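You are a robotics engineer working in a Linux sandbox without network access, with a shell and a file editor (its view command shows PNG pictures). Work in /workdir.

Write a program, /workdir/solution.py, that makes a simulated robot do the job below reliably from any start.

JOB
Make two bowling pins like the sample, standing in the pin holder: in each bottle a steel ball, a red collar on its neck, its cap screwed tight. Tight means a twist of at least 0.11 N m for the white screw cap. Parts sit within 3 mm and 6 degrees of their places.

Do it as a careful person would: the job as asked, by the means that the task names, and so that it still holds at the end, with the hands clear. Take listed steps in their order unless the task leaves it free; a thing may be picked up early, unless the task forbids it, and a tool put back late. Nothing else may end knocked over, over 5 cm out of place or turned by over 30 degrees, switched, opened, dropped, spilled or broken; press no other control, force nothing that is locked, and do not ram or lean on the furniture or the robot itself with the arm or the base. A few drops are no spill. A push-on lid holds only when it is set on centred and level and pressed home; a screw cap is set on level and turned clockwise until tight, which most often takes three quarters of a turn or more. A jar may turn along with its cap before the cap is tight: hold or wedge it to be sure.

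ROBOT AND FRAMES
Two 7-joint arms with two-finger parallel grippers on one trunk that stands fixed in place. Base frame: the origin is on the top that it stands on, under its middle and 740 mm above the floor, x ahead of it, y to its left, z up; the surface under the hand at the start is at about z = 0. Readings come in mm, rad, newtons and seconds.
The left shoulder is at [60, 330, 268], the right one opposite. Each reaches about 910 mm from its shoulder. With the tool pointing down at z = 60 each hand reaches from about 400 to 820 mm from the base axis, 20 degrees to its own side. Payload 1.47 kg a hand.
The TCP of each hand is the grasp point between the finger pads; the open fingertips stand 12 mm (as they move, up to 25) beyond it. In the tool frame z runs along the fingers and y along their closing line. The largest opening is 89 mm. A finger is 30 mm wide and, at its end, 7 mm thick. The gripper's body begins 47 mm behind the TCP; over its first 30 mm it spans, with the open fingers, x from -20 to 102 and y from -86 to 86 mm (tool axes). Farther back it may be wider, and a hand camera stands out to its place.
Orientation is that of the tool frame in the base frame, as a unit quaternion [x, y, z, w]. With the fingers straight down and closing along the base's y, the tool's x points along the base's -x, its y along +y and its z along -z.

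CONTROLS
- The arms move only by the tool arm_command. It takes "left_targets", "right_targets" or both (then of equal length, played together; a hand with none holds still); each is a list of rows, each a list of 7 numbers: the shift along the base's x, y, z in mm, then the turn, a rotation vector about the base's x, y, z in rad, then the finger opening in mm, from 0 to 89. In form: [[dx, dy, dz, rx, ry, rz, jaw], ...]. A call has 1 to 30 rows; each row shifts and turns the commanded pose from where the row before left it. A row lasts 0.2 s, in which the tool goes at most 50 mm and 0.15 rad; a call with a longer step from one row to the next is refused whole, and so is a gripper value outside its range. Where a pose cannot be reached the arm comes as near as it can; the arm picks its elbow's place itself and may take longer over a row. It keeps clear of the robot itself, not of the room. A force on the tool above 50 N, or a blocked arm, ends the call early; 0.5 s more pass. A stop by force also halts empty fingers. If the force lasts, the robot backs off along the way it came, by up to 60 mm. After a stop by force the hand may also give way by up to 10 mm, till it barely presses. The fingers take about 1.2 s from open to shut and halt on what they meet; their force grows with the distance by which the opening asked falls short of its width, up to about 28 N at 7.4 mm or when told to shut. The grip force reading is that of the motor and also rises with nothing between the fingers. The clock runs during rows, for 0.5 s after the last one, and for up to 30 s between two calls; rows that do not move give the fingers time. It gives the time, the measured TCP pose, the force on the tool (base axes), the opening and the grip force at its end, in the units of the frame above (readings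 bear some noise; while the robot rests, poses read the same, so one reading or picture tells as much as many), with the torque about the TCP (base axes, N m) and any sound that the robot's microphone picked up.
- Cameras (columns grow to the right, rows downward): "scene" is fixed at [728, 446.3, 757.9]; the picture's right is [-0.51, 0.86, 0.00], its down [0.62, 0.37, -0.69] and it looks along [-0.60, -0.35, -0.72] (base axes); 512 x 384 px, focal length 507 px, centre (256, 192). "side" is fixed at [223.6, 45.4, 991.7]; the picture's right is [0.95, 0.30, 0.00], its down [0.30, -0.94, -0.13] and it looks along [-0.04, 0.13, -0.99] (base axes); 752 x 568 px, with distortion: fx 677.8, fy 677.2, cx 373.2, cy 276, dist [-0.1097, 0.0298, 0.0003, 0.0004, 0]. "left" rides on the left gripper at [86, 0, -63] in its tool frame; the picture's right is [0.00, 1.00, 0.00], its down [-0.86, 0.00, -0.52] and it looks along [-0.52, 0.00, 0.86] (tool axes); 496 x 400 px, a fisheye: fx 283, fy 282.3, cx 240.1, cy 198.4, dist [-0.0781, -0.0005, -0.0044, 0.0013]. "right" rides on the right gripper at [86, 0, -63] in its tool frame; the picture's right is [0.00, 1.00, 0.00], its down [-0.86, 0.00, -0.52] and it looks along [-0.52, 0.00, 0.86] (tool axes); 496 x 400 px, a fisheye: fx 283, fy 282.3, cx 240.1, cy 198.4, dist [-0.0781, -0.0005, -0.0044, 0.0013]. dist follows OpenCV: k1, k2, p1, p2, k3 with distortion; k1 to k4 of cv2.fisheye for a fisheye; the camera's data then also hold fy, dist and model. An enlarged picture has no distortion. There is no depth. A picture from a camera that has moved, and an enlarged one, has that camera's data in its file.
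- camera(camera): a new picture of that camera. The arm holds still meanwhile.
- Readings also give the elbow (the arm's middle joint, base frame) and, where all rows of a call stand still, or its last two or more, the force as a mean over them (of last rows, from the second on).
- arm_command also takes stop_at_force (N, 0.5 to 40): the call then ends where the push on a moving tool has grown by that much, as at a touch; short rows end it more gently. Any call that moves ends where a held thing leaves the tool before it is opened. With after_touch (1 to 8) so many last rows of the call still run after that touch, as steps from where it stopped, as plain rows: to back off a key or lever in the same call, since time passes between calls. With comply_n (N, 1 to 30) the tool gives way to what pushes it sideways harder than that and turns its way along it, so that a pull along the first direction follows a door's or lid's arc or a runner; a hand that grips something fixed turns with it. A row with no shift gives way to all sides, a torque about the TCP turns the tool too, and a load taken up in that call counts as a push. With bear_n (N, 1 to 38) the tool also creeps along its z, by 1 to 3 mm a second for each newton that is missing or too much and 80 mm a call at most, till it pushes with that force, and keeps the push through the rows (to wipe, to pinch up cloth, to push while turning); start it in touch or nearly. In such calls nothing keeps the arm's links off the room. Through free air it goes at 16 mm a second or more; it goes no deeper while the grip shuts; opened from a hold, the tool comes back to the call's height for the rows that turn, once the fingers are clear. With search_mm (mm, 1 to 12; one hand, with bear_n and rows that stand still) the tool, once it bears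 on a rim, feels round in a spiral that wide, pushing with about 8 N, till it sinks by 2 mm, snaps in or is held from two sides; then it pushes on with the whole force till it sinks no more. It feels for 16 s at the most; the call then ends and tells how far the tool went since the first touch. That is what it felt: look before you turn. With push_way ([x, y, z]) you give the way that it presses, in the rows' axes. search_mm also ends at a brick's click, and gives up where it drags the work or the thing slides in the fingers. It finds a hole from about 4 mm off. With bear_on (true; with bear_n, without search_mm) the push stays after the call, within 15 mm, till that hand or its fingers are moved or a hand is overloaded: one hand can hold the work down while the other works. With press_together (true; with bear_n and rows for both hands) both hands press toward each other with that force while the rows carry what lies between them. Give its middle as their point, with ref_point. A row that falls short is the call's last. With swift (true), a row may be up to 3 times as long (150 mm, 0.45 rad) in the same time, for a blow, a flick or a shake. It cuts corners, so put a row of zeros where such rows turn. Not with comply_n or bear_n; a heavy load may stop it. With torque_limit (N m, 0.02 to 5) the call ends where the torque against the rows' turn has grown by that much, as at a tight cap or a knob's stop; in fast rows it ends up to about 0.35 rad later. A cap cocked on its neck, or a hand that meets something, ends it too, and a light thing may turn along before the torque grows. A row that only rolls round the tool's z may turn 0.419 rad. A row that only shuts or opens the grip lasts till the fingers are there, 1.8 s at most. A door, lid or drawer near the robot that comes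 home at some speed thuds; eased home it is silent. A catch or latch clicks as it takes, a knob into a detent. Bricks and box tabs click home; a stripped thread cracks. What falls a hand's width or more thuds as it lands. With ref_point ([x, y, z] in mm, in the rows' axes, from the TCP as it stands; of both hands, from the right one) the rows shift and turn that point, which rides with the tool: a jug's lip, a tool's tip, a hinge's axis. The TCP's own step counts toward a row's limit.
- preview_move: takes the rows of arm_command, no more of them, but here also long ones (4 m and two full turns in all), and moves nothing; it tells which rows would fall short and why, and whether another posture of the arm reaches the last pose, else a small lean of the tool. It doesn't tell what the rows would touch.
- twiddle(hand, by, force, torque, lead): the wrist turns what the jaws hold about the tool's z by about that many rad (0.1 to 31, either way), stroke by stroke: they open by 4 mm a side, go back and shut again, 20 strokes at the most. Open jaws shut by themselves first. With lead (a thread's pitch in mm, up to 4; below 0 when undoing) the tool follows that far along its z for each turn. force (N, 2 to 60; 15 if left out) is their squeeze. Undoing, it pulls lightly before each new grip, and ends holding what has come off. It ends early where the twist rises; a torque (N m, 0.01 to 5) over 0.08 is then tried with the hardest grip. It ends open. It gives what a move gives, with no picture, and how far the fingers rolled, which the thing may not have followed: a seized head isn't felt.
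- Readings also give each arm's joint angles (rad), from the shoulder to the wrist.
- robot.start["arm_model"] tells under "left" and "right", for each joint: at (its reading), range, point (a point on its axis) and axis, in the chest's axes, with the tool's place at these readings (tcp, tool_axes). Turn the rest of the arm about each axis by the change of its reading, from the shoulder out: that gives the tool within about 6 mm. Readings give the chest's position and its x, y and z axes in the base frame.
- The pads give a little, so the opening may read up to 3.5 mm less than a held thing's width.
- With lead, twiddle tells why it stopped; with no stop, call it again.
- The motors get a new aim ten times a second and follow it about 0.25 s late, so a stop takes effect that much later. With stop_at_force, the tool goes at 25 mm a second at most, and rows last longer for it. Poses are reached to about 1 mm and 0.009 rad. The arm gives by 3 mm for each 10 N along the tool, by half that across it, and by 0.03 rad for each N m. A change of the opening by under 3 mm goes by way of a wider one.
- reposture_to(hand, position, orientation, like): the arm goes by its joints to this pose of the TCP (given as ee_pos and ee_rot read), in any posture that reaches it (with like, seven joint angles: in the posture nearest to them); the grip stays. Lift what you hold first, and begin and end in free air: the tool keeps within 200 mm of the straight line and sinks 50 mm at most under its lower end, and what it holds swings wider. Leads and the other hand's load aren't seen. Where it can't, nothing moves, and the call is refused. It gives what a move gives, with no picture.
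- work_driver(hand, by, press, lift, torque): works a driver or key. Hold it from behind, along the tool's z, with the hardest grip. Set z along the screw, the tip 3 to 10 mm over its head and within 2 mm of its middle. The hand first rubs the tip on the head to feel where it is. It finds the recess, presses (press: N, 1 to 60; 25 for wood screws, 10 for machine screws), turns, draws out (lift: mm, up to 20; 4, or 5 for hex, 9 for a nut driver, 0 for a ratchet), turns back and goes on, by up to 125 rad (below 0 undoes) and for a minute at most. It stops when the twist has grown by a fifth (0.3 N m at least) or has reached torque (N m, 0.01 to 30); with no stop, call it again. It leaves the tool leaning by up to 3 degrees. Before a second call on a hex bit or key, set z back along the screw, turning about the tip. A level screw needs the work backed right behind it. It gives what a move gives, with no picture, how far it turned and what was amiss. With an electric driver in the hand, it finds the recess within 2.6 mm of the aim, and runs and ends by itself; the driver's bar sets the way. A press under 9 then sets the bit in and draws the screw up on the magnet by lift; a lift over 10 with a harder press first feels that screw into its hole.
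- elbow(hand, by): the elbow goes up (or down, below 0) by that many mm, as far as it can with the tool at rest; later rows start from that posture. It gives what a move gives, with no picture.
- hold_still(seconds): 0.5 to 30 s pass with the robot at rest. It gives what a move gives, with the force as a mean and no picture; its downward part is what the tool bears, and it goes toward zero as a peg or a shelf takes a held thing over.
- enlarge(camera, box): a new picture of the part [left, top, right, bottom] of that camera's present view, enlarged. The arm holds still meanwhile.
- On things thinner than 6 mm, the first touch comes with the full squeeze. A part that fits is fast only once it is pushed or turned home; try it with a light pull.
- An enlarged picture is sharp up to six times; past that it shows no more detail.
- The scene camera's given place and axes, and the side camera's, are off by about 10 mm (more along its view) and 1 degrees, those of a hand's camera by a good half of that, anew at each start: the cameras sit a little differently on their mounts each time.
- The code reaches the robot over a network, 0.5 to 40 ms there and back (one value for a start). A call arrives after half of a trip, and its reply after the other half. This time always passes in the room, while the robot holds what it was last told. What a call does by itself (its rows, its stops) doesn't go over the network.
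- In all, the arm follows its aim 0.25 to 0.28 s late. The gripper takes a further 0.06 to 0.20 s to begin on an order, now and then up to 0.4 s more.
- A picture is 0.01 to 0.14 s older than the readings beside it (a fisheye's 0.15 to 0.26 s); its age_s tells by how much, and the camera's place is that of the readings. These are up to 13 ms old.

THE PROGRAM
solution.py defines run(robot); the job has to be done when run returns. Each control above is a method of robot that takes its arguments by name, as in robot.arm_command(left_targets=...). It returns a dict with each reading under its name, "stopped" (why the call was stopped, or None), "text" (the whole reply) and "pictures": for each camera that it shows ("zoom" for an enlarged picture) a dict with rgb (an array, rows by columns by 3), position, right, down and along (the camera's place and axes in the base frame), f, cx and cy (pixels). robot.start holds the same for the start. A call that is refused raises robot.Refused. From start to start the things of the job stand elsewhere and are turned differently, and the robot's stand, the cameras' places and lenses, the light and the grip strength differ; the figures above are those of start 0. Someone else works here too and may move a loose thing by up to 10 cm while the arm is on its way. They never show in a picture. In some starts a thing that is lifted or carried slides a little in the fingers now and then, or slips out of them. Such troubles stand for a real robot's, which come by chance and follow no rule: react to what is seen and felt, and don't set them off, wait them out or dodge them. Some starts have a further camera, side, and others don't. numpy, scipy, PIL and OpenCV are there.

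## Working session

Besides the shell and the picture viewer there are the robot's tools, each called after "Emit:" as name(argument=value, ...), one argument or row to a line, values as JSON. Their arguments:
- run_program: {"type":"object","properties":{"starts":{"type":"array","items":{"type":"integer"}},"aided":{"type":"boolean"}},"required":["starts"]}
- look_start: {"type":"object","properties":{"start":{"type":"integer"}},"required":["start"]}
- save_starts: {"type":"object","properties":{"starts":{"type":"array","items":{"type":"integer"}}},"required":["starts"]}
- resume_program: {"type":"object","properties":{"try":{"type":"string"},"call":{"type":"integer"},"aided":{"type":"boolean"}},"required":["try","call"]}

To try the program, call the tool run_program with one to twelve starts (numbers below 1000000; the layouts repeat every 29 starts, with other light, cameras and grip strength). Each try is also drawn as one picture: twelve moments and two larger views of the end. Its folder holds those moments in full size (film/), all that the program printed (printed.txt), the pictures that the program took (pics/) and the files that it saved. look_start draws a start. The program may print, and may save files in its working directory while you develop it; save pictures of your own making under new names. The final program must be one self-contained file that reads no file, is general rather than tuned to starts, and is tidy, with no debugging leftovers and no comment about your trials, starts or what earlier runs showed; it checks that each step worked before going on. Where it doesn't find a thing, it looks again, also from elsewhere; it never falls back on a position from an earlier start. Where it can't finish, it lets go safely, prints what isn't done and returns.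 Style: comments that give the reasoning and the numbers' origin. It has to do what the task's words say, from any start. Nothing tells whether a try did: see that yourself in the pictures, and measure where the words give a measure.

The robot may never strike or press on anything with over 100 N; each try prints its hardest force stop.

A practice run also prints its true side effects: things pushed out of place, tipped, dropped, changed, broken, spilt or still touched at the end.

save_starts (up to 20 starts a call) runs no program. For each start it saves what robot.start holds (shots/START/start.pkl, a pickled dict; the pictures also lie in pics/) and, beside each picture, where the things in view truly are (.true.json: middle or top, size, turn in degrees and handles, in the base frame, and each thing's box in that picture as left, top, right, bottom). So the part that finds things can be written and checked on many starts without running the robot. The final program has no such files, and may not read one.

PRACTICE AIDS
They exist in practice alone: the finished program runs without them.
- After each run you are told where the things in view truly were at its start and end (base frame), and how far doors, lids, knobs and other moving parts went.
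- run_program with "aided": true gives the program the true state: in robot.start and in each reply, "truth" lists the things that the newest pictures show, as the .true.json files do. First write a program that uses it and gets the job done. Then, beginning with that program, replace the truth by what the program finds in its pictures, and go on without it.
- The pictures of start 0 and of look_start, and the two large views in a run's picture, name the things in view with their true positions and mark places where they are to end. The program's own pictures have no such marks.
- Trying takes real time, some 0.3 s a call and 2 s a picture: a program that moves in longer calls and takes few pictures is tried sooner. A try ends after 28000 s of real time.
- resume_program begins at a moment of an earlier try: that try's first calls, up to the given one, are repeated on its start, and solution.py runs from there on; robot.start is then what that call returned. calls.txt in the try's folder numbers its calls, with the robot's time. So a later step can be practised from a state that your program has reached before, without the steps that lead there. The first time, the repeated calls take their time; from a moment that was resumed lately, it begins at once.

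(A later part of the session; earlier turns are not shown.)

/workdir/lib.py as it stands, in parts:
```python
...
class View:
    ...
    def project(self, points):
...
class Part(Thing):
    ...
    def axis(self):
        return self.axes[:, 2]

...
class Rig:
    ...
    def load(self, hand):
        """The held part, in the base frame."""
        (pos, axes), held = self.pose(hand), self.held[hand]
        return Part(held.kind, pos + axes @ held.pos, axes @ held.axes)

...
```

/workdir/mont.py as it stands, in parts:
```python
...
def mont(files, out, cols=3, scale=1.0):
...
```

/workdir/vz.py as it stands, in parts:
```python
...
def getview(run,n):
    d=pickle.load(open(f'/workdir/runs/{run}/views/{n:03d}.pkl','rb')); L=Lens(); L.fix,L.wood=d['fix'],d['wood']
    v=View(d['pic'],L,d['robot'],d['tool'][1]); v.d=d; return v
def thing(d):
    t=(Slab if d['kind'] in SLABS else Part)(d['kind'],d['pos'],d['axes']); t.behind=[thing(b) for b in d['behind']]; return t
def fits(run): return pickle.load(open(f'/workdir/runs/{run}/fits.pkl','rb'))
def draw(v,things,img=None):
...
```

```bash
cd /workdir; cat src/c_camera.py src/e_rig.py
```

```text
# ---------------------------------------------------------------- pictures

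CAMERA_AT = np.array([86.0, 0, -63])  # the hand camera's place in the tool frame


def ramp(value, low, high):
    return np.clip((value - low) / (high - low), 0, 1)


# Colours are divided by that of the table's wood, which takes out a camera's gain and cast.
# Materials are told apart by hue, whatever the light: blue over red is then 1 for wood,
# 1.1 for the board, and 1.3 to 1.6 for white plastic and steel.
SHADES = {
    'light': lambda r, g, b: (r + g + b) / 3,
    'colour': lambda r, g, b: np.dstack([np.sqrt(r + g + b), b - r, r - g]),
    'log light': lambda r, g, b: np.log(r + g + b),
    'whiteness': lambda r, g, b: b - r,
    'steel': lambda r, g, b: np.minimum(b - r, 0.38),
    'redness': lambda r, g, b: np.clip(r - g, 0, 0.4),
    'white': lambda r, g, b: ramp(b / r, 1.17, 1.29) * ramp(g / r, 1.6, 1.4),
    'red': lambda r, g, b: ramp(r / g, 1.4, 1.9),
    'dyed': lambda r, g, b: np.maximum(ramp(abs(np.log(r / g)), 0.35, 0.5), ramp(b / r, 0.72, 0.58))}


class Lens:
    """What is learnt about a hand camera: its mounting error in the tool's axes (shift and
    rotation vector), and the colour in which it shows the table's wood."""

    def __init__(self):
        self.fix, self.wood = np.zeros(6), np.full(3, 140, np.float32)


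class View:
    """A picture with its camera; `robot` holds spheres round the robot as it stood, and
    `mount` the axes of the tool that the camera rides on."""

    def __init__(self, picture, lens, robot, mount):
        self.rgb = np.asarray(picture['rgb'])
        self.lens, self.robot, self.mount, self.nearest, self.shades = lens, robot, mount, None, {}
        self.focal = np.array([picture['f'], picture.get('fy', picture['f'])], float)
        self.centre = np.array([picture['cx'], picture['cy']], float)
        self.fisheye = [float(k) for k in picture['dist']] if picture.get('model') == 'fisheye' else None
        given = np.array([picture['right'], picture['down'], picture['along']], float).T
        self.given = np.array(picture['position'], float), Rotation.from_matrix(given).as_matrix()
        self.correct()

    def correct(self):
        (pos, axes), fix = self.given, self.lens.fix
        self.pos, self.axes = pos + self.mount @ fix[:3], Rotation.from_rotvec(self.mount @ fix[3:]).as_matrix() @ axes

    def bend(self, angle):
        k, square = self.fisheye, angle * angle
        return 1 + square * (k[0] + square * (k[1] + square * (k[2] + square * k[3])))

    def project(self, points):
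        v = (points - self.pos.astype(points.dtype)) @ self.axes.astype(points.dtype)
        if self.fisheye is None:
            scale = 1 / np.maximum(v[..., 2], 1e-3)
        else:
            off_axis = np.hypot(v[..., 0], v[..., 1]) + 1e-9
            angle = np.arctan2(off_axis, v[..., 2])
            scale = angle * self.bend(np.minimum(angle, 1.2)) / off_axis
        return v[..., :2] * scale[..., None] * self.focal + self.centre

    def rays(self, pixels):
        u = (np.asarray(pixels, float) - self.centre) / self.focal
        if self.fisheye is None:
            return unit(np.concatenate([u, np.ones_like(u[..., :1])], -1)) @ self.axes.T
        bent = angle = np.linalg.norm(u, axis=-1, keepdims=True) + 1e-12
        for _ in range(6):
            angle = bent / self.bend(angle)
        return np.concatenate([u / bent * np.sin(angle), np.cos(angle)], -1) @ self.axes.T

    def sample(self, image, points):
        """An image's values where the points show, zero outside of it."""
        uv = self.project(points).astype(np.float32)
        flat = uv.reshape(-1, 2)
        flat = np.pad(flat, ((0, 512 - len(flat) % 512), (0, 0))).reshape(-1, 512, 2)
        values = cv2.remap(image, flat, None, cv2.INTER_LINEAR).reshape((-1,) + image.shape[2:])
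        return values[:uv.size // 2].reshape(uv.shape[:-1] + image.shape[2:])

    def shade(self, name):
        if name not in self.shades:
            self.shades[name] = SHADES[name](*np.moveaxis((self.rgb + np.float32(4)) / self.lens.wood, 2, 0))
        return self.shades[name]

    def hidden(self, points):
        """Which points lie outside the picture or behind the robot."""
        return self.sample(self.reach(), points) < np.linalg.norm(points - self.pos, axis=-1)

    def reach(self):
        """For each pixel the distance at which it meets the robot; zero where it shows nothing."""
        if self.nearest is not None:
            return self.nearest
        rows, cols = self.rgb.shape[:2]
        pixels = np.stack(np.meshgrid(np.arange(0, cols, 2) + 0.5, np.arange(0, rows, 2) + 0.5), -1)
        rays = self.rays(pixels).astype(np.float32)
        depth = np.full(rays.shape[:2], 3000, np.float32)
        for sphere in self.robot:
            offset = sphere[:3] - self.pos
            distance, radius = np.linalg.norm(offset), sphere[3] + 1.5
            if distance > radius + 25:  # the nearer ones are this camera's own housing
                covered = rays @ (offset / distance).astype(np.float32) > np.sqrt(1 - (radius / distance) ** 2)
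                depth[covered] = np.minimum(depth[covered], distance)
        depth = cv2.resize(depth, (cols, rows), interpolation=cv2.INTER_NEAREST)
        depth[cv2.blur(self.rgb.max(2), (3, 3)) < 10] = 0  # the lens's black corners
        self.nearest = cv2.erode(depth, np.ones((5, 5)), borderType=cv2.BORDER_CONSTANT, borderValue=0)
        return self.nearest


@dataclass
class Outline:
    """Points on a convex edge with their tangents, and a point inside, in the base frame.
    `shade` names the image in which the inside is the brighter (`sign` 1) or darker side;
    in the 'colour' image any change counts."""
    points: np.ndarray
    tangents: np.ndarray
    inside: np.ndarray
    shade: str
    sign: int = 1

    def only(self, keep):
        return Outline(self.points[keep], self.tangents[keep], self.inside, self.shade, self.sign)


def circle(radius, height, at=(0, 0), count=48):
    angle = np.linspace(0, 2 * np.pi, count, endpoint=False)
    return np.c_[at[0] + radius * np.cos(angle), at[1] + radius * np.sin(angle), np.full(count, float(height))]


def rectangle(half, height):
    return np.array([(sx * half[0], sy * half[1], height) for sx, sy in ((1, 1), (-1, 1), (-1, -1), (1, -1))], float)


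def polygon(corners, spacing, shade, sign=1):
    """Evenly spaced points along a closed line."""
    corners = np.vstack([corners, corners[:1]])
    sides = np.diff(corners, axis=0)
    along = np.r_[0, np.cumsum(np.linalg.norm(sides, axis=1))]
    at = np.arange(spacing / 2, along[-1], spacing)
    side = np.searchsorted(along, at) - 1
    tangents = unit(sides[side])
    return Outline(corners[side] + tangents * (at - along[side])[:, None], tangents, corners[:-1].mean(0), shade, sign)


def flatten(view, points, middle):
    """Points as a plain camera aimed at `middle` would show them, in mm at that distance."""
    ahead = unit(middle - view.pos)
    right = unit(np.cross(view.axes[:, 1], ahead))
    seen = (points - view.pos) @ np.c_[right, np.cross(ahead, right), ahead]
    return (np.linalg.norm(middle - view.pos) * seen[:, :2] / np.maximum(seen[:, 2:], 1)).astype(np.float32)


def silhouette(view, solid, spacing, shade, sign=1):
    """The edge that a convex solid, given by its points, shows against its background."""
    hull = cv2.convexHull(flatten(view, solid, solid.mean(0)), returnPoints=False)
    return polygon(solid[hull[:, 0]], spacing, shade, sign)


def overlap(view, points, solid):
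    """How far (mm) each point shows inside a convex solid's silhouette; below zero outside."""
    middle = solid.mean(0)
    hull = cv2.convexHull(flatten(view, solid, middle))[:, 0]
    outward = unit((np.roll(hull, -1, 0) - hull)[:, ::-1] * [1, -1])
    return ((hull - flatten(view, points, middle)[:, None]) * outward).sum(-1).min(1)


def trace(view, outline, reach):
    """Search across an outline for the picture's edge, `reach` mm to either side. For the
    points in sight it gives the points, how the miss grows as they move (px per mm along
    each axis), the miss itself (px) and whether an edge was found."""
    outline = outline.only(~view.hidden(outline.points))
    points = outline.points
    if not len(points):
        return points, points, np.zeros(0), np.zeros(0, bool)
    pixels = view.project(points)
    motion = (view.project(points[:, None] + 0.1 * np.eye(3)) - pixels[:, None]) / 0.1
    along = unit(np.einsum('ni,nij->nj', outline.tangents, motion))
    normals = along[:, ::-1] * [1, -1]
    normals *= np.sign(((pixels - view.project(outline.inside)) * normals).sum(1))[:, None]
    span = max(2.0, reach * view.focal[0] / np.linalg.norm(points - view.pos, axis=1).mean())
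    steps = np.arange(-span - 3, span + 3.1, 0.5)
    image = view.shade(outline.shade)
    profile = sum(cv2.remap(image, (pixels[:, None] + steps[:, None] * normals[:, None]
                                    + side * along[:, None]).astype(np.float32), None, cv2.INTER_LINEAR)
                  for side in (-1, 0, 1)) / 3
    slope = ndimage.gaussian_filter1d(profile, 2.0, axis=1, order=1, mode='nearest')
    slope = np.linalg.norm(slope, axis=2) if slope.ndim == 3 else -outline.sign * slope
    peak = np.zeros(slope.shape, bool)
    peak[:, 1:-1] = (slope[:, 1:-1] > slope[:, 2:]) & (slope[:, 1:-1] >= slope[:, :-2])
    # Of several edges the stronger wins, with a mild preference for the nearer.
    nearness = 1 - 0.5 * (steps / span) ** 2
    merit = np.where(peak & (slope > 0) & (abs(steps) <= span), np.sqrt(abs(slope)) * nearness, 0)
    best, row = np.clip(merit.argmax(1), 1, len(steps) - 2), np.arange(len(pixels))
    before, top, after = (slope[row, best + k] for k in (-1, 0, 1))
    offset = steps[best] + 0.25 * (before - after) / np.minimum(before - 2 * top + after, -1e-6)
    found = (merit[row, best] > 0) & (top > 0.006)  # above the slope that grain alone gives
    return points, np.einsum('nij,nj->ni', motion, normals), -offset, found


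def freedom(shift, turn, axes=np.eye(3)):
    """How far a thing may plausibly be from its assumed pose, along and about the given axes."""
    return block_diag(axes * np.asarray(shift, float), axes * np.asarray(turn, float))


def fit(views, things, freedoms, reaches, lenses=()):
    """Move the things, and the given cameras on their mounts, till the outlines lie on the
    pictures' edges. Gives the share of the outlines that does, and how many points were seen."""
    lenses = list(lenses)
    play = freedom([10] * 3, [0.02] * 3)
    total = np.zeros(6 * (len(things) + len(lenses)))
    for reach in reaches:
        rows, misses, usable, scales = [], [], [], []
        for view in views:
            for k, thing in enumerate(things):
                for outline in thing.outlines(view):
                    for solid in (solid for cover in thing.behind for solid in cover.solids()):
                        outline = outline.only((overlap(view, outline.points, solid) < -1.5)
                                               | (outline.points[:, 2] > solid[:, 2].max() + 1))
                    points, growth, miss, found = trace(view, outline, reach)
                    row = np.zeros((len(points), len(total) // 6, 6))
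                    row[:, k] = np.c_[growth, np.cross(points - thing.pos, growth)] @ freedoms[k]
                    if view.lens in lenses:
                        row[:, len(things) + lenses.index(view.lens)] = -np.c_[
                            growth @ view.mount, np.cross(points - view.pos, growth) @ view.mount] @ play
                    rows.append(row.reshape(len(points), len(total)))
                    misses.append(miss)
                    usable.append(found)
                    scales.append(np.maximum(0.3, 0.2 * reach * np.linalg.norm(growth, axis=1)))
        if not sum(map(len, misses)):
            return 0.0, 0
        rows, misses, usable, scales = map(np.concatenate, (rows, misses, usable, scales))
        step = np.zeros(len(total))
        for widen in (4, 2, 1, 1, 1):  # reweighting, so that wrong edges lose their say
            weights = usable / (1 + ((misses + rows @ step) / (widen * scales)) ** 2)
            weighted = rows.T * weights
            step = np.linalg.solve(weighted @ rows + np.eye(len(total)), -weighted @ misses - total)
        total += step
        for thing, free, change in zip(things, freedoms, step.reshape(-1, 6)):
            change = free @ change
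            thing.pos, thing.axes = thing.pos + change[:3], Rotation.from_rotvec(change[3:]).as_matrix() @ thing.axes
        for lens, change in zip(lenses, step.reshape(-1, 6)[len(things):]):
            lens.fix = lens.fix + play @ change
            for view in views:
                view.correct()
    return float(np.mean(usable & (abs(misses + rows @ step) < np.maximum(1, 2 * scales)))), len(misses)


def best_fit(view, guesses, free):
    """Fit each guess of a thing's pose to an enlarged picture, till one is clearly right. A fit
    far from the first guess, or with less of its outline in sight, counts for less. Gives the
    best, or None where all are poor."""
    best, expected, most = (0.42, None), guesses[0].pos, 30
    for thing in guesses:
        share, count = fit([view], [thing], [free], (4, 2.5, 1.5, 0.8, 0.5))
        most = max(most, count) if thing is guesses[0] else most
        merit = share * (count > 30) * min(1, count / most) - 0.02 * min(10, np.linalg.norm(thing.pos - expected))
        best = max(best, (merit, thing), key=lambda pair: pair[0])
        if best[0] > 0.74:
            break
    return best[1]
# ---------------------------------------------------------------- the robot

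OPEN = 89.0
TOUCH, BEARING = 6.0, 4.0  # N: well above the force readings' noise of 0.5 N, and moves nothing much
# The first six joints of an idle arm: out of the other's way and clear of the walls. The left
# foot stands right by the work, so that shoulder's bulge is turned away from it.
PARKED = {'left': [-2.7, 0.05, 2.0, 1.9, 0, 1.25], 'right': [-0.15, -0.4, 0, 2.14, 0, 1.4]}


class Rig:
    """The two arms and their cameras."""

    def __init__(self, robot, table):
        self.robot, self.table, self.last = robot, table, robot.start
        self.jaw = {hand: min(OPEN, self.width(hand)) for hand in HANDS}
        self.held = dict.fromkeys(HANDS)  # the part in each hand, with its pose in the tool frame
        self.lens = {hand: Lens() for hand in HANDS}
        self.refused = {hand: [] for hand in HANDS}  # legs that the robot would not make
        # A hand whose camera shows nothing but glare only passes parts over and turns the caps.
        self.seeing = [hand for hand in HANDS if np.median(robot.start['pictures'][hand]['rgb']) < 240]

    def call(self, name, **arguments):
        reply = getattr(self.robot, name)(**arguments)
        if 'left_ee_pos' in reply:
            self.last = reply
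        for hand, part in self.held.items():
            if part and self.width(hand) < 2 * RADIUS[part.kind] - 7:
                self.held[hand] = None
                raise Setback(f'the {part.kind} slipped out of the {hand} hand')
        return reply

    def pose(self, hand):
        return np.array(self.last[hand + '_ee_pos']), Rotation.from_quat(self.last[hand + '_ee_rot']).as_matrix()

    def load(self, hand):
        """The held part, in the base frame."""
        (pos, axes), held = self.pose(hand), self.held[hand]
        return Part(held.kind, pos + axes @ held.pos, axes @ held.axes)

    def joints(self, hand):
        return np.array(self.last[hand + '_joint angles'])

    def width(self, hand):
        return self.last[hand + '_gripper_width']

    def force(self, hand):
        """The force on the tool; after rows that stood still it comes as a mean."""
        return np.array(self.last.get(hand + '_mean force', self.last[hand + '_force']))

    def spheres(self, hand, q=None, opening=None, pad=22):
        """The whole arm with its gripper, as it stands or in a given posture. The links
        are padded by the margin at which the robot itself halts the other arm; round the
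        column, KEEP_OUT sees to that."""
        centres, radii = arm_spheres(hand, self.joints(hand) if q is None else q)
        pos, axes = self.pose(hand) if q is None else tool_pose(hand, q)
        tool = gripper_spheres(self.width(hand) if opening is None else opening)
        column = (LINK_OF == 0) & (centres[0, :, 2] < 200)
        return np.vstack([np.c_[centres[0], radii + np.where(column, pad / 3, pad)],
                          np.c_[tool[:, :3] @ axes.T + pos, tool[:, 3]]])

    def space(self, hand, opening, held=None, without=(), other=None):
        """The room round an arm; unless its spheres are given, the other arm is parked."""
        tool = gripper_spheres(opening)
        if held:
            tool = np.vstack([tool, np.c_[held.world(SPHERES[held.kind][:, :3]), SPHERES[held.kind][:, 3]]])
        if other is None:
            other = self.spheres(OTHER[hand], self.parked(OTHER[hand]))
        return Space(hand, tool, self.table.blocks(without), np.vstack([other, self.table.domes]), self.table.walls())

    def hop(self, hand, goal, halvings=1):
        """One checked leg. The robot refuses wide swings, so those are tried in halves."""
        start, (pos, axes) = self.joints(hand), tool_pose(hand, goal)
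        try:
            reply = self.call('reposture_to', hand=hand, position=pos.tolist(), like=goal.tolist(),
                              orientation=Rotation.from_matrix(axes).as_quat().tolist())
        except self.robot.Refused:
            self.refused[hand].append((start, goal))
            return halvings and self.hop(hand, (start + goal) / 2, halvings - 1) and self.hop(hand, goal, halvings - 1)
        if reply['stopped']:
            raise Setback(f'the {hand} arm was stopped on its way: {reply["stopped"]}')
        return True

    def travel(self, hand, *goals):
        """Go by the joints, along a checked route, to the first of the postures that there is a way to."""
        for goal in goals:
            for _ in range(4):
                space = self.space(hand, self.width(hand), self.held[hand], other=self.spheres(OTHER[hand]))
                route = plan_route(space, self.joints(hand), goal, self.refused[hand])
                if route is None:
                    break
                if all(self.hop(hand, q) for q in route):
                    return
        raise Setback(f'no free way for the {hand} arm')

    def parked(self, hand):
        return np.r_[PARKED[hand], np.clip(self.joints(hand)[6], -2.6, 2.6)]

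    def park(self, hand):
        if abs(self.parked(hand) - self.joints(hand)).max() > 0.22:
            self.travel(hand, self.parked(hand))

    def rows(self, hand, steps, **options):
        """Play steps (shift and turn) with the opening as it was last asked."""
        rows = [[*map(float, step), float(self.jaw[hand])] for step in steps]
        return self.call('arm_command', **{hand + '_targets': rows}, **options)

    def grip(self, hand, opening):
        self.jaw[hand] = opening
        self.rows(hand, np.zeros((1, 6)))

    def line(self, hand, pos, axes, step):
        start, start_axes = self.pose(hand)
        turn = np.zeros(3) if axes is None else Rotation.from_matrix(axes @ start_axes.T).as_rotvec()
        count = int(min(28, max(np.linalg.norm(pos - start) / step, np.linalg.norm(turn) / 0.12) + 1))
        return [np.r_[pos - start, turn] / count] * count + [np.zeros(6)]

    def move(self, hand, pos, axes=None, step=30.0):
        """A straight move through free air. A wide turn may end some millimetres off, and is then made good."""
        for _ in range(2):
            stopped = self.rows(hand, self.line(hand, pos, axes, step))['stopped']
            if stopped:
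                raise Setback(f'the {hand} hand was stopped: {stopped}')
            if np.linalg.norm(self.pose(hand)[0] - pos) < 6:
                return
        raise Setback(f'the {hand} hand cannot reach that far')

    def reaches(self, hand, pos):
        """Whether the robot itself would let the tool go straight to that place."""
        rows = [[*map(float, pos - self.pose(hand)[0]), 0, 0, 0, self.jaw[hand]]]
        return f'{hand} hand would fall short' not in self.call('preview_move', **{hand + '_targets': rows})

    def feel(self, hand, pos, axes, force):
        """A slow straight move that ends at a touch; tells whether it got there."""
        stopped = self.rows(hand, self.line(hand, pos, axes, 4.5), stop_at_force=force)['stopped']
        return np.linalg.norm(self.pose(hand)[0] - pos) < (4 if stopped else 7)

    def align(self, hand, pos, within, in_height=2.0):
        """Moves end up to two millimetres off. The readings are exact, but the joints
        go in steps of nearly a millimetre, so there is no gain in trying for long, nor against a touch."""
        for _ in range(5):
            error = pos - self.pose(hand)[0]
            if np.linalg.norm(error / [within, within, in_height]) < 1 or np.linalg.norm(self.force(hand)) > BEARING:
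                return
            self.rows(hand, [np.r_[0.7 * error, 0, 0, 0], np.zeros(6)])

    def press(self, hand, down_to):
        """Creep straight down till the tool is at that height or bears on something. A part that
        sticks on a chamfer is pushed toward its place, so the hand follows a sideways force."""
        for _ in range(8):
            before = self.pose(hand)[0][2]
            self.rows(hand, np.zeros((8, 6)), bear_n=BEARING, push_way=[0, 0, -1])
            height, aside = self.pose(hand)[0][2], self.force(hand) * [1, 1, 0]
            if height > down_to + 2 and np.linalg.norm(aside) > 1:
                self.rows(hand, [np.r_[1.2 * unit(aside), 0, 0, 0], np.zeros(6)])
            elif not down_to < height < before - 1:
                return

    def view(self, hand, picture):
        robot = np.vstack([POST] + [self.spheres(h, pad=0) for h in HANDS])
        return View(picture, self.lens[hand], robot, self.pose(hand)[1])

    def look(self, hand, at=None):
        """A picture from a hand at rest; with `at`, enlarged to just hold those points."""
        time.sleep(0.3)  # a picture is up to 0.26 s old
        if at is None:
            return self.view(hand, self.call('camera', camera=hand)['pictures'][hand])
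        (pos, axes), wide = self.pose(hand), self.robot.start['pictures'][hand]
        start_axes = Rotation.from_quat(self.robot.start[hand + '_ee_rot']).as_matrix()
        pixels = View(wide, self.lens[hand], None, start_axes).project(
            (at - pos) @ axes @ start_axes.T + self.robot.start[hand + '_ee_pos'])
        size = np.array(np.shape(wide['rgb'])[1::-1])
        half = min(np.ptp(pixels, axis=0).max() / 2 + 14, size.min() / 2)
        middle = np.clip((pixels.min(0) + pixels.max(0)) / 2, half, size - half)
        box = [int(v) for v in np.r_[middle - half, middle + half]]
        return self.view(hand, self.call('enlarge', camera=hand, box=box)['pictures']['zoom'])
```

```bash
cd /workdir; grep -n '' runs/051_start207/log.txt | awk '/#19[6-9] |#20[0-9] |#21[0-7] |#25[6-9] |#26[0-4] /' | sed 's/  */ /g' | cut -c1-210; cat t54.py
```

```text
233: 180 276 #196 fit inspect<is_home v33 cap 1.00/168 [269.2 118. 123.2] moved [ 0.2 -0.6 1.2] tilt 1.4 ('true', [271.0, 117.0, 122.0], 0)
234: 180 276 #196 advance pin1:3
235: 180 276 #196 take left lean -15 open 51 cost 0.6 cap [282. 420. 18.]
236: 181 278 #197 arm l 1 [284.1, 109.7, 224.8] F [-0.19, -0.27, 0.03] Tz 0.01 0.01 w 50.7 q7 0.187 
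237: 182 282 #198 rep l 0 [296.0, 418.7, 124.6] F [0.0, -0.2, 0.3] Tz 0.03 0.0 w 50.7 q7 -2.417 
238: 184 282 #199 fit measure<look_closely v34 cap 0.68/117 [281.4 419.8 18.5] moved [-0.8 -0.6 0. ] tilt 11.7 ('true', [282.0, 420.0, 13.0], 15)
239: 184 284 #201 arm l 3 [290.0, 418.0, 89.7] F [-0.1, 1.3, 0.3] Tz 0.01 -0.02 w 50.7 q7 -2.412 
240: 185 287 #202 arm l 12 {'stop_at_force': 6.0} [282.3, 416.5, 40.9] F [-0.5, -0.3, 0.8] Tz -0.01 -0.01 w 50.7 q7 -2.389 
241: 186 288 #203 arm l 1 [282.2, 416.5, 41.0] F [0.06, 0.24, 0.2] Tz 0.0 -0.01 w 31.5 q7 -2.389 
242: 186 289 #204 arm l 4 {'stop_at_force': 15} [282.4, 416.5, 54.8] F [-0.2, 0.9, -0.3] Tz 0.01 0.01 w 31.5 q7 -2.393 
243: 187 291 #205 arm l 4 [295.2, 418.1, 124.1] F [-0.4, 0.8, 0.1] Tz 0.04 0.0 w 31.5 q7 -2.409 
244: 187 291 #205 fit_in left pin1:3 
245: 188 292 #206 rep l 0 [279.4, 210.8, 188.1] F [-0.7, 0.0, 0.4] Tz -0.02 -0.01 w 31.5 q7 -2.372 
246: 189 292 #207 fit aim<fit_in v35 cap 0.61/119 [280.1 211.3 158.9] moved [ 2. 1.2 -6.5] tilt 22.8 ('true', [279.0, 208.0, 160.0], 28)
247: 189 292 #207 fit aim<fit_in v35 cap 0.38/131 [280.4 211.2 157.2] moved [ 6.4 3.6 -9.6] tilt 0.8 ('true', [279.0, 208.0, 160.0], 28)
248: 189 292 #207 fit aim<fit_in v35 cap 0.60/138 [277.6 209.1 162.1] moved [2.5 0.8 0.1] tilt 21.5 ('true', [279.0, 208.0, 160.0], 28)
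249: 189 292 #207 fit aim<fit_in v35 cap 0.50/128 [280.9 211.8 156.9] moved [ 1.7 1.1 -3.7] tilt 19.4 ('true', [279.0, 208.0, 160.0], 28)
250: 189 292 #207 fit aim<fit_in v35 cap 0.13/121 [283.8 214. 160.2] moved [ 1.5 1.5 -3.9] tilt 30.3 ('true', [279.0, 208.0, 160.0], 28)
251: 189 292 #207 fit aim<fit_in v35 cap 0.24/123 [283. 214.6 165.2] moved [ 1.8 2.8 -3.8] tilt 28.9 ('true', [279.0, 208.0, 160.0], 28)
252: 189 292 #207 fit aim<fit_in v35 cap 0.37/126 [278.8 211.5 161.9] moved [ 1.8 2.1 -8.4] tilt 6.4 ('true', [279.0, 208.0, 160.0], 28)
253: 189 292 #207 fit aim<fit_in v35 cap 0.27/154 [269.7 205.1 177.4] moved [-0.1 -0.1 9.2] tilt 49.2 ('true', [279.0, 208.0, 160.0], 28)
254: 189 292 #207 fit aim<fit_in v35 cap 0.25/143 [266.4 205. 170.2] moved [-3.7 -0.4 8.3] tilt 5.0 ('true', [279.0, 208.0, 160.0], 28)
255: 189 292 #207 fit aim<fit_in v35 cap 0.19/150 [278.3 208.9 150.8] moved [ 4.9 1.6 -6.3] tilt 3.7 ('true', [279.0, 208.0, 160.0], 28)
256: 189 292 #207 fit aim<fit_in v35 cap 0.42/132 [281.4 211.7 156.1] moved [2.8 1.4 0.6] tilt 14.4 ('true', [279.0, 208.0, 160.0], 28)
257: 189 292 #207 fit aim<fit_in v35 cap 0.59/138 [277.8 209.2 161.5] moved [-5.8 -4. 3.8] tilt 21.5 ('true', [279.0, 208.0, 160.0], 28)
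258: 189 292 #207 fit aim<fit_in v35 cap 0.15/132 [290.9 218. 157.5] moved [ 4.4 3.1 -5.3] tilt 37.8 ('true', [279.0, 208.0, 160.0], 28)
259: 189 292 #207 fit aim<fit_in v35 cap 0.21/97 [284.7 215.6 174.3] moved [-1.6 0.8 5.3] tilt 1.8 ('true', [279.0, 208.0, 160.0], 28)
260: 189 292 #207 fit aim<fit_in v35 cap 0.27/94 [279.7 213.4 180.2] moved [-3.2 0.6 6.4] tilt 0.5 ('true', [279.0, 208.0, 160.0], 28)
261: 189 292 #207 fit aim<fit_in v35 cap 0.38/155 [270.5 206.7 178.4] moved [-7.2 -3.1 3. ] tilt 22.1 ('true', [279.0, 208.0, 160.0], 28)
262: 189 292 #207 fit aim<fit_in v35 cap 0.31/125 [280.3 211.7 158.6] moved [ 7.6 4.8 -14.6] tilt 11.5 ('true', [279.0, 208.0, 160.0], 28)
263: 189 292 #207 fit locate<aim v35 bottle 1.00/218 [270.1 206. 69.5] moved [-0.3 0.6 1.5] tilt 0.0 ('true', [270.0, 204.0, 68.0], 0)
264: 189 292 #207 hook left pin1:3 
265: 190 294 #208 arm l 3 [267.6, 204.4, 169.8] F [0.0, 0.5, 0.5] Tz 0.0 0.0 w 31.5 q7 -2.379 
266: 190 295 #209 arm l 2 [268.0, 204.5, 167.1] F [0.4, -0.1, -0.2] Tz -0.01 0.0 w 31.5 q7 -2.381 
267: 191 296 #210 arm l 3 {'stop_at_force': 6.0} [268.8, 203.7, 166.1] F [-0.4, 0.2, 1.7] Tz 0.0 0.0 w 31.2 q7 -2.381 stopped in row 3 (left hand): the force on the tool changed by as much as was asked; the com
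268: 193 297 #211 arm l 3 {'stop_at_force': 6.0} [270.4, 205.3, 165.9] F [0.9, 0.6, 1.6] Tz -0.02 0.0 w 31.2 q7 -2.388 stopped in row 3 (left hand): the force on the tool changed by as much as was asked; the co
269: 194 298 #212 arm l 6 {'stop_at_force': 6.0} [274.6, 207.0, 165.8] F [-0.4, -0.1, 1.7] Tz -0.01 0.04 w 31.2 q7 -2.445 stopped in row 3 (left hand): the force on the tool changed by as much as was asked; the
270: 195 299 #213 arm l 5 {'stop_at_force': 6.0} [276.2, 207.1, 165.5] F [-1.0, 0.2, 2.9] Tz -0.02 0.0 w 31.2 q7 -2.471 stopped in row 3 (left hand): the force on the tool changed by as much as was asked; the c
271: 196 301 #214 arm l 8 {'bear_n': 4.0} [276.3, 207.0, 165.3] F [-0.3, -0.02, 3.86] Tz 0.0 -0.01 w 31.2 q7 -2.471 
272: 198 303 #215 arm l 7 {'stop_at_force': 15} [277.0, 207.6, 187.6] F [-0.4, 0.7, 1.0] Tz 0.02 0.01 w 31.2 q7 -2.452 
273: 198 304 #216 arm l 3 [279.2, 211.1, 188.0] F [0.6, -0.4, 0.8] Tz 0.0 0.0 w 31.2 q7 -2.36 
274: 200 304 #217 fit aim<fit_in v36 cap 0.50/116 [277.3 210.3 160.7] moved [-0. 0.8 -1.3] tilt 22.1 ('true', [278.0, 209.0, 160.0], 28)
275: 200 304 #217 fit aim<fit_in v36 cap 0.47/114 [277.3 210.9 159.7] moved [ 4.1 3.9 -3.6] tilt 22.6 ('true', [278.0, 209.0, 160.0], 28)
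276: 200 304 #217 fit aim<fit_in v36 cap 0.29/146 [273.7 206.3 161. ] moved [-0.5 -1.4 2.5] tilt 13.8 ('true', [278.0, 209.0, 160.0], 28)
277: 200 304 #217 fit aim<fit_in v36 cap 0.50/114 [277.4 210.3 160.5] moved [-1.1 0.2 3.4] tilt 22.1 ('true', [278.0, 209.0, 160.0], 28)
278: 200 304 #217 fit aim<fit_in v36 cap 0.51/115 [277. 210.1 161.5] moved [-4.4 -1.8 0.9] tilt 22.0 ('true', [278.0, 209.0, 160.0], 28)
279: 200 304 #217 fit aim<fit_in v36 cap 0.36/117 [275.7 209.6 170. ] moved [-4.7 -1.6 4.5] tilt 46.5 ('true', [278.0, 209.0, 160.0], 28)
280: 200 304 #217 fit aim<fit_in v36 cap 0.50/114 [277.4 210.4 160.3] moved [ 1.2 1.6 -6.5] tilt 22.1 ('true', [278.0, 209.0, 160.0], 28)
281: 200 304 #217 fit aim<fit_in v36 cap 0.46/113 [278. 209.2 159.2] moved [ 9. 4.6 -5.4] tilt 81.4 ('true', [278.0, 209.0, 160.0], 28)
282: 200 304 #217 fit aim<fit_in v36 cap 0.31/153 [269.4 205.7 152. ] moved [ 0.1 0.9 -6.4] tilt 15.6 ('true', [278.0, 209.0, 160.0], 28)
283: 200 304 #217 fit aim<fit_in v36 cap 0.17/153 [275.5 208.6 152.6] moved [ 2.9 1.9 -1. ] tilt 46.8 ('true', [278.0, 209.0, 160.0], 28)
284: 200 304 #217 fit aim<fit_in v36 cap 0.56/115 [277.8 211. 158.5] moved [0.1 1.3 6.5] tilt 22.3 ('true', [278.0, 209.0, 160.0], 28)
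285: 200 304 #217 fit aim<fit_in v36 cap 0.50/113 [277.7 210.5 159.5] moved [-5. -2.1 5.4] tilt 22.1 ('true', [278.0, 209.0, 160.0], 28)
286: 200 304 #217 fit aim<fit_in v36 cap 0.30/142 [286.5 217. 152.2] moved [ 0.8 2.6 -7.1] tilt 22.5 ('true', [278.0, 209.0, 160.0], 28)
287: 200 304 #217 fit aim<fit_in v36 cap 0.25/122 [280.4 212.9 174.7] moved [-5. -1.3 9.2] tilt 20.9 ('true', [278.0, 209.0, 160.0], 28)
288: 200 304 #217 fit aim<fit_in v36 cap 0.34/112 [279.6 210.8 175.6] moved [-2.5 -1.4 5.3] tilt 20.6 ('true', [278.0, 209.0, 160.0], 28)
289: 200 304 #217 fit aim<fit_in v36 cap 0.40/129 [272.6 207.2 174.4] moved [-4.4 -1.9 2.5] tilt 19.1 ('true', [278.0, 209.0, 160.0], 28)
290: 200 304 #217 fit aim<fit_in v36 cap 0.50/116 [277.2 210.3 160.8] moved [ 5.3 4. -8.9] tilt 22.1 ('true', [278.0, 209.0, 160.0], 28)
291: 200 304 #217 fit locate<aim v36 bottle 1.00/216 [270.1 206.2 70.1] moved [0. 0.2 2.1] tilt 0.0 ('true', [270.0, 204.0, 68.0], 0)
292: 200 304 #217 hook left pin1:3 
385: 236 354 #256 arm l 7 {'stop_at_force': 15} [280.2, 207.5, 188.2] F [0.2, 0.2, -0.2] Tz 0.0 0.0 w 31.2 q7 -2.463 
386: 237 355 #257 arm l 3 [279.8, 211.3, 187.9] F [-0.6, 0.2, 0.5] Tz -0.01 -0.04 w 31.2 q7 -2.339 
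387: 237 355 #257 SETBACK in fit_in the cap would not go into its place
388: 237 355 #257 SETBACK in advance the cap would not go into its place
389: 237 355 #257 clear_away
390: 237 355 #257 set_aside left 
391: 237 357 #258 rep l 0 [382.1, 134.9, 104.7] F [0.5, 0.8, -1.3] Tz 0.01 -0.01 w 31.2 q7 -2.594 
392: 239 360 #259 arm l 14 {'stop_at_force': 6.0} [381.9, 135.7, 49.1] F [0.6, 0.6, 0.9] Tz 0.02 0.0 w 31.2 q7 -2.651 
393: 240 362 #260 arm l 8 {'bear_n': 4.0} [382.8, 135.8, 49.0] F [-0.8, 0.53, 3.73] Tz -0.01 0.0 w 31.2 q7 -2.651 
394: 241 364 #261 arm l 1 [382.6, 136.8, 46.9] F [-0.46, -0.05, 1.17] Tz 0.03 -0.01 w 44.9 q7 -2.656 
395: 241 365 #262 arm l 5 [401.1, 147.4, 79.2] F [0.3, -0.3, 0.6] Tz 0.03 0.01 w 44.9 q7 -2.634 
396: 242 366 #263 arm l 3 [413.1, 154.2, 120.3] F [0.5, 0.4, 0.4] Tz 0.01 0.0 w 44.9 q7 -2.602 
397: 243 370 #264 rep l 0 [423.3, 636.6, 286.3] F [0.9, 0.7, 0.0] Tz -0.03 0.0 w 44.9 q7 -2.567 
398: 243 370 #264 survey 1
from vz import *
run,n=sys.argv[1],int(sys.argv[2]); v=getview(run,n); F=[f for f in fits(run) if f['n']==n and f['who'].startswith('aim')]
print([(round(f['result'][0],2),f['result'][1]) for f in F])
best=max(F,key=lambda f:f['result'][0])
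ims=[draw(v,[thing(x)]) for x in (F[0]['before'],F[0]['after'],best['after'])]
mont.mont([cv2.resize(i[80:470,150:350],None,fx=2.2,fy=2.2) for i in ims],'v/m.png',3)
```

```bash
cd /workdir; cat vz.py | head -50; cat > t60.py <<'E'
from vz import *
import pickle
run='051_start207'
for n in (34,35):
    for f in fits(run):
        if f['n']==n:
            t=thing(f['after']); print(n,f['who'],f['result'],t.pos.round(1),t.axis.round(2)); print(f.keys()); break
v=getview(run,35); print(v.mount.round(2))
F=[f for f in fits(run) if f['n']==35 and f['who'].startswith('aim')]
ims=[draw(v,[]),draw(v,[thing(F[0]['before'])]),draw(v,[thing(F[0]['after'])])]
v2=getview(run,34); F=[f for f in fits(run) if f['n']==34]
t=thing(F[0]['after']); u=v2.project(t.pos).astype(int)
ims.append(cv2.resize(draw(v2,[])[u[1]-50:u[1]+50,u[0]-50:u[0]+50],ims[0].shape[1::-1]))
mont.mont(ims,'v/m.png',2)
E
python3 t60.py
```

```text
from ds import *; import mont
def getview(run,n):
    d=pickle.load(open(f'/workdir/runs/{run}/views/{n:03d}.pkl','rb')); L=Lens(); L.fix,L.wood=d['fix'],d['wood']
    v=View(d['pic'],L,d['robot'],d['tool'][1]); v.d=d; return v
def thing(d):
    t=(Slab if d['kind'] in SLABS else Part)(d['kind'],d['pos'],d['axes']); t.behind=[thing(b) for b in d['behind']]; return t
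def fits(run): return pickle.load(open(f'/workdir/runs/{run}/fits.pkl','rb'))
def draw(v,things,img=None):
    img=np.ascontiguousarray(v.rgb[...,::-1]).copy() if img is None else img
    for t in things:
        for o in t.outlines(v):
            for s in (s for c in t.behind for s in c.solids()): o=o.only((overlap(v,o.points,s)<-1.5)|(o.points[:,2]>s[:,2].max()+1))
            if not len(o.points): continue
            hid=v.hidden(o.points)
            for p,h in zip(v.project(o.points),hid): cv2.circle(img,tuple(int(round(x)) for x in p),1,(255,0,0) if h else (0,255,0),-1)
    return img
if __name__=='__main__':
    ims=[]
    for a in sys.argv[2:]:
        run,ns=a.split(':')
        for n in map(int,ns.split(',')):
            v=getview(run,n); F=[f for f in fits(run) if f['n']==n]
            if len({f['after']['kind'] for f in F})<len(F): F=[max(F,key=lambda f:f['result'][0])]
            ims.append(draw(v,[thing(f['after']) for f in F]))
    print([i.shape for i in ims]); mont.mont(ims,'/workdir/v/m.png',int(sys.argv[1]))
34 measure<look_closely (0.6752136752136753, 117) [281.4 419.8  18.5] [ 0.02 -0.2   0.98]
dict_keys(['n', 'who', 'before', 'after', 'free', 'result'])
35 aim<fit_in (0.6050420168067226, 119) [280.1 211.3 158.9] [0.22 0.32 0.92]
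dict_keys(['n', 'who', 'before', 'after', 'free', 'result'])
[[-0.83 -0.5  -0.23]
 [-0.48  0.86 -0.13]
 [ 0.26 -0.   -0.96]]
```

View /workdir/v/m.png

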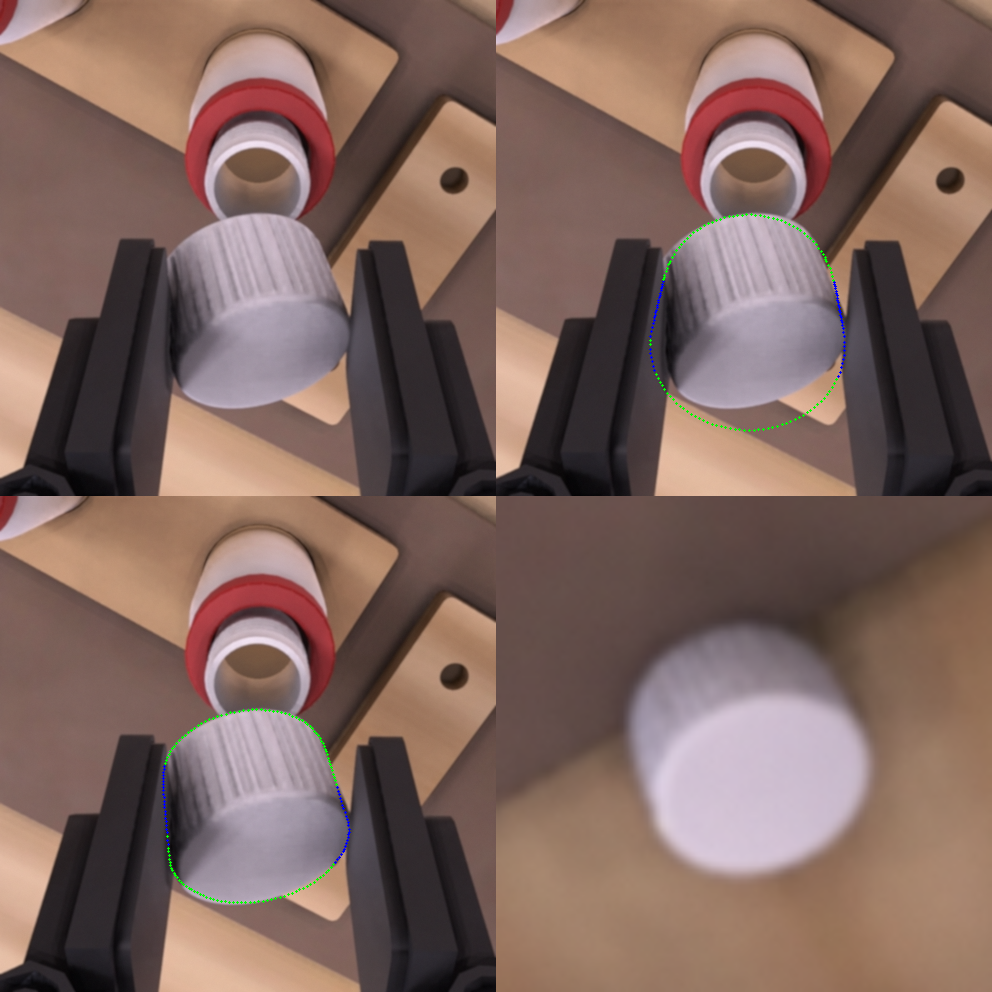

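```bash
cd /workdir; cat devpatch.py | head -120; ls runs/051_start207 runs/051_start207/film; cat > t60.py <<'E'
import pickle, numpy as np
R=pickle.load(open('runs/051_start207/readings.pkl','rb'))
print(type(R),len(R)); r=R[258]; print(type(r), r.keys() if hasattr(r,'keys') else [type(x) for x in r])
E
python3 t60.py
```

```text
# ================= development logging
import pickle as _pk, copy as _cp, traceback as _tb, os as _os
np.set_printoptions(precision=1, suppress=True, linewidth=200)
_LOG = open('log.txt', 'w'); _T0 = time.time(); _S = dict(rig=None, n=0, truth=None, calls=0, views={})
def _log(*a):
    print('%4.0f %4.0f #%d' % (time.time() - _T0, _S['rig'].last['t'] if _S['rig'] else 0, _S['calls']), *a, file=_LOG, flush=True)
class _Stop(Exception): pass
_MAX = 650; _Q = []
_run = run
def run(robot):
    try: _run(robot)
    except _Stop: print('stopped by hand')
    _log('END')
_call = Rig.call
def _dcall(self, name, **k):
    _S['rig'] = self; _S['calls'] += 1
    if _os.path.exists('/workdir/STOP') or _os.path.exists('STOP') or _S['calls'] > _MAX: raise _Stop()
    try:
        r = _call(self, name, **k)
    except self.robot.Refused as e:
        _log('   REFUSED', name, str(e)[:200], np.round(k.get('like', 0), 2), 'from', self.joints(k.get('hand', 'left'))); raise
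    except Setback:
        _log('   LOST', self.last['stopped'], self.last['text'][-300:]); raise
    if r.get('truth'): _S['truth'] = r['truth']
    if 'left_ee_pos' in r:
        _Q.append(dict(n=_S['calls'], name=name, args=k, truth=r.get('truth'), **{a: b for a, b in r.items() if a not in ('pictures', 'truth')})); _pk.dump(_Q, open('readings.pkl', 'wb'))
    if name == 'preview_move' and 'short' in r['text']: _log('   PREVIEW', r['text'][:140])
    if name in ('camera', 'enlarge', 'preview_move', 'hold_still'): return r
    h = k.get('hand') or ('left' if 'left_targets' in k else 'right')
    extra = [l[:160] for l in r['text'].split('\n') if l and not l.startswith(('left_', 'right_', 'chest', 't:', 'stops so', 'hardest')) and 'joints allow' not in l]
    rows = k.get(h + '_targets', [])
    _log('     ', name[:3], h[0], len(rows), {a: b for a, b in k.items() if a in ('bear_n', 'stop_at_force', 'torque_limit')} or '', r[h + '_ee_pos'], 'F', r.get(h + '_mean force', r[h + '_force']),
         'Tz', r['left_ft_torque'][2], r['right_ft_torque'][2], 'w', r[h + '_gripper_width'], 'q7', r[h + '_joint angles'][6], r['stopped'] or '', extra or '')
    return r
Rig.call = _dcall
_view = Rig.view
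def _dview(self, hand, picture):
    v = _view(self, hand, picture); _S['n'] += 1; v.n = _S['n']; v.truth = _S['truth']; v.hand = hand; v.tool = self.pose(hand)
    _os.makedirs('views', exist_ok=True)
    _pk.dump(dict(pic=picture, hand=hand, robot=v.robot, tool=v.tool, truth=v.truth, fix=v.lens.fix, wood=v.lens.wood, width=self.width(hand)), open('views/%03d.pkl' % v.n, 'wb'))
    return v
Rig.view = _dview
_fit = fit; _FITS = []
def _d(t, top=True): return dict(kind=t.kind, pos=t.pos.copy(), axes=t.axes.copy(), behind=[_d(b, False) for b in t.behind if not b.behind or b.kind == 'holder'] if t.kind != 'holder' or top else [])
def fit(views, things, freedoms, reaches, lenses=()):
    before = [_d(t) for t in things]
    r = _fit(views, things, freedoms, reaches, lenses)
    if len(views) == 1:
        t, v = things[0], views[0]
        T = [x for x in (v.truth or []) if x['name'].split()[-1] == t.kind]
        T = min(T, key=lambda x: np.linalg.norm(t.pos - x['centre'])) if T else None
        import sys as _sys
        who = '<'.join([n for n in (_sys._getframe(1).f_code.co_name, _sys._getframe(2).f_code.co_name, _sys._getframe(3).f_code.co_name) if n != 'best_fit'][:2])
        _log('   fit', who, 'v%d' % v.n, t.kind, '%.2f/%d' % r, t.pos, 'moved', t.pos - before[0]['pos'], 'tilt %.1f' % np.degrees(np.arccos(min(1, t.axes[2, 2]))), ('true', T['centre'], T['tilt']) if T else '')
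        _FITS.append(dict(n=v.n, who=who, before=before[0], after=_d(t), free=freedoms[0], result=r)); _pk.dump(_FITS, open('fits.pkl', 'wb'))
    return r
def _wrap(cls, name):
    f = getattr(cls, name)
    def g(self, *a, **k):
        _log(name, *[x if isinstance(x, (str, int, float)) else (x.kind, x.pos.round().tolist()) if isinstance(x, Thing) else 'pin%d:%d' % (x.side, x.done) if isinstance(x, Pin)
                     else '%s lean %.0f open %.0f cost %.1f %s %s' % (x.hand, np.degrees(x.grip.lean), x.grip.opening, x.grip.cost, x.part.kind, x.part.pos.round()) if isinstance(x, Taking) else (x.hand, len(x.carry), x.yaws) if isinstance(x, Screwing) else '' for x in a])
        try: r = f(self, *a, **k)
        except Setback as e:
            _log('SETBACK in', name, e); raise
        if name == 'survey':
            _log(' found', [(p.kind[:3], p.pos.round().tolist(), round(np.degrees(p.tilt))) for p in self.table.loose], [p.done for p in self.table.pins], self.table.holder.pos)
        return r
    setattr(cls, name, g)
for _n in ('survey', 'take', 'set_aside', 'fit_in', 'hook', 'is_home', 'tighten', 'hold', 'screw', 'clear_away', 'advance'): _wrap(Job, _n)

ATTEMPTS = 6
_adv = Job.advance
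def _dadv(self, pin):
    if _os.path.exists('/workdir/EMPTY') and pin.done == 1 and pin.side < 0 and not pin.setbacks: self.holds_ball(pin)
    return _adv(self, pin)
Job.advance = _dadv
runs/051_start207:
calls.txt
film
film.png
fits.pkl
log.txt
pics
printed.txt
readings.pkl
solution.py
views

runs/051_start207/film:
00_0s.png
01_25s.png
02_68s.png
03_93s.png
04_118s.png
05_151s.png
06_211s.png
07_263s.png
08_326s.png
09_406s.png
10_558s.png
11_634s.png
<class 'list'> 320
<class 'dict'> dict_keys(['n', 'name', 'args', 'truth', 'stopped', 'text', 't', 'left_ee_pos', 'left_ee_rot', 'left_force', 'left_ft_torque', 'left_gripper_width', 'left_gripper_force', 'left_joint angles', 'left_elbow', 'right_ee_pos', 'right_ee_rot', 'right_force', 'right_ft_torque', 'right_gripper_width', 'right_gripper_force', 'right_joint angles', 'right_elbow', 'chest position', 'chest axes'])
```

```bash
cd /workdir; cat > t60.py <<'E'
import pickle, numpy as np
from scipy.spatial.transform import Rotation as Ro
R=pickle.load(open('runs/051_start207/readings.pkl','rb'))
for r in R:
    if 200<=r['n']<=206 or 255<=r['n']<=264:
        print(r['n'],r['name'][:4],r['left_ee_pos'],Ro.from_quat(r['left_ee_rot']).as_matrix()[:,2].round(2),r['left_gripper_width'],[(t['centre'],t['tilt']) for t in (r['truth'] or []) if t['name'].endswith('cap') and t['centre'][1]>125])
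print([t for t in R[3]['truth'] or R[0]['truth'] if t['name'].endswith('cap')])
E
python3 t60.py; cat runs/051_start207/printed.txt | tail
```

```text
201 arm_ [290.0, 418.0, 89.7] [-0.15 -0.02 -0.99] 50.7 [([282.0, 420.0, 13.0], 15)]
202 arm_ [282.3, 416.5, 40.9] [-0.15 -0.01 -0.99] 50.7 [([282.0, 420.0, 13.0], 15)]
203 arm_ [282.2, 416.5, 41.0] [-0.15 -0.01 -0.99] 31.5 [([282.0, 420.0, 13.0], 15)]
204 arm_ [282.4, 416.5, 54.8] [-0.15 -0.02 -0.99] 31.5 [([282.0, 420.0, 27.0], 15)]
205 arm_ [295.2, 418.1, 124.1] [-0.15 -0.01 -0.99] 31.5 [([295.0, 421.0, 96.0], 15)]
206 repo [279.4, 210.8, 188.1] [-0.23 -0.13 -0.96] 31.5 [([278.0, 208.0, 160.0], 28)]
255 arm_ [279.6, 207.8, 164.9] [-0.39 -0.24 -0.89] 31.2 [([273.0, 202.0, 138.0], 42)]
256 arm_ [280.2, 207.5, 188.2] [-0.39 -0.24 -0.89] 31.2 [([274.0, 202.0, 161.0], 42)]
257 arm_ [279.8, 211.3, 187.9] [-0.23 -0.13 -0.96] 31.2 [([278.0, 209.0, 160.0], 30)]
258 repo [382.1, 134.9, 104.7] [-0.52 -0.3  -0.8 ] 31.2 [([372.0, 127.0, 80.0], 51)]
259 arm_ [381.9, 135.7, 49.1] [-0.52 -0.3  -0.8 ] 31.2 [([372.0, 128.0, 24.0], 51)]
260 arm_ [382.8, 135.8, 49.0] [-0.52 -0.3  -0.8 ] 31.2 [([372.0, 128.0, 24.0], 51)]
261 arm_ [382.6, 136.8, 46.9] [-0.52 -0.3  -0.8 ] 44.9 [([378.0, 137.0, 21.0], 89)]
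262 arm_ [401.1, 147.4, 79.2] [-0.52 -0.3  -0.8 ] 44.9 [([378.0, 137.0, 21.0], 89)]
263 arm_ [413.1, 154.2, 120.3] [-0.52 -0.3  -0.8 ] 44.9 [([378.0, 137.0, 21.0], 89)]
264 repo [423.3, 636.6, 286.3] [ 0.04 -0.03 -1.  ] 44.9 [([378.0, 137.0, 21.0], 89)]
[{'name': 'white screw cap', 'centre': [307.0, -56.0, 16.0], 'size': [31.0, 31.0, 19.0], 'yaw': -141.0, 'tilt': 0, 'foot_top_z': [6.0, 25.0]}, {'name': 'white screw cap', 'centre': [282.0, 420.0, 13.0], 'size': [31.0, 31.0, 19.0], 'yaw': -163.0, 'tilt': 15, 'foot_top_z': [-1.0, 28.0]}]
Setback: the cap would not go into its place
Setback: no cap was found
Setback: no cap was found
Setback: no cap was found
Not done for one pin: put the cap in, tighten the cap
```

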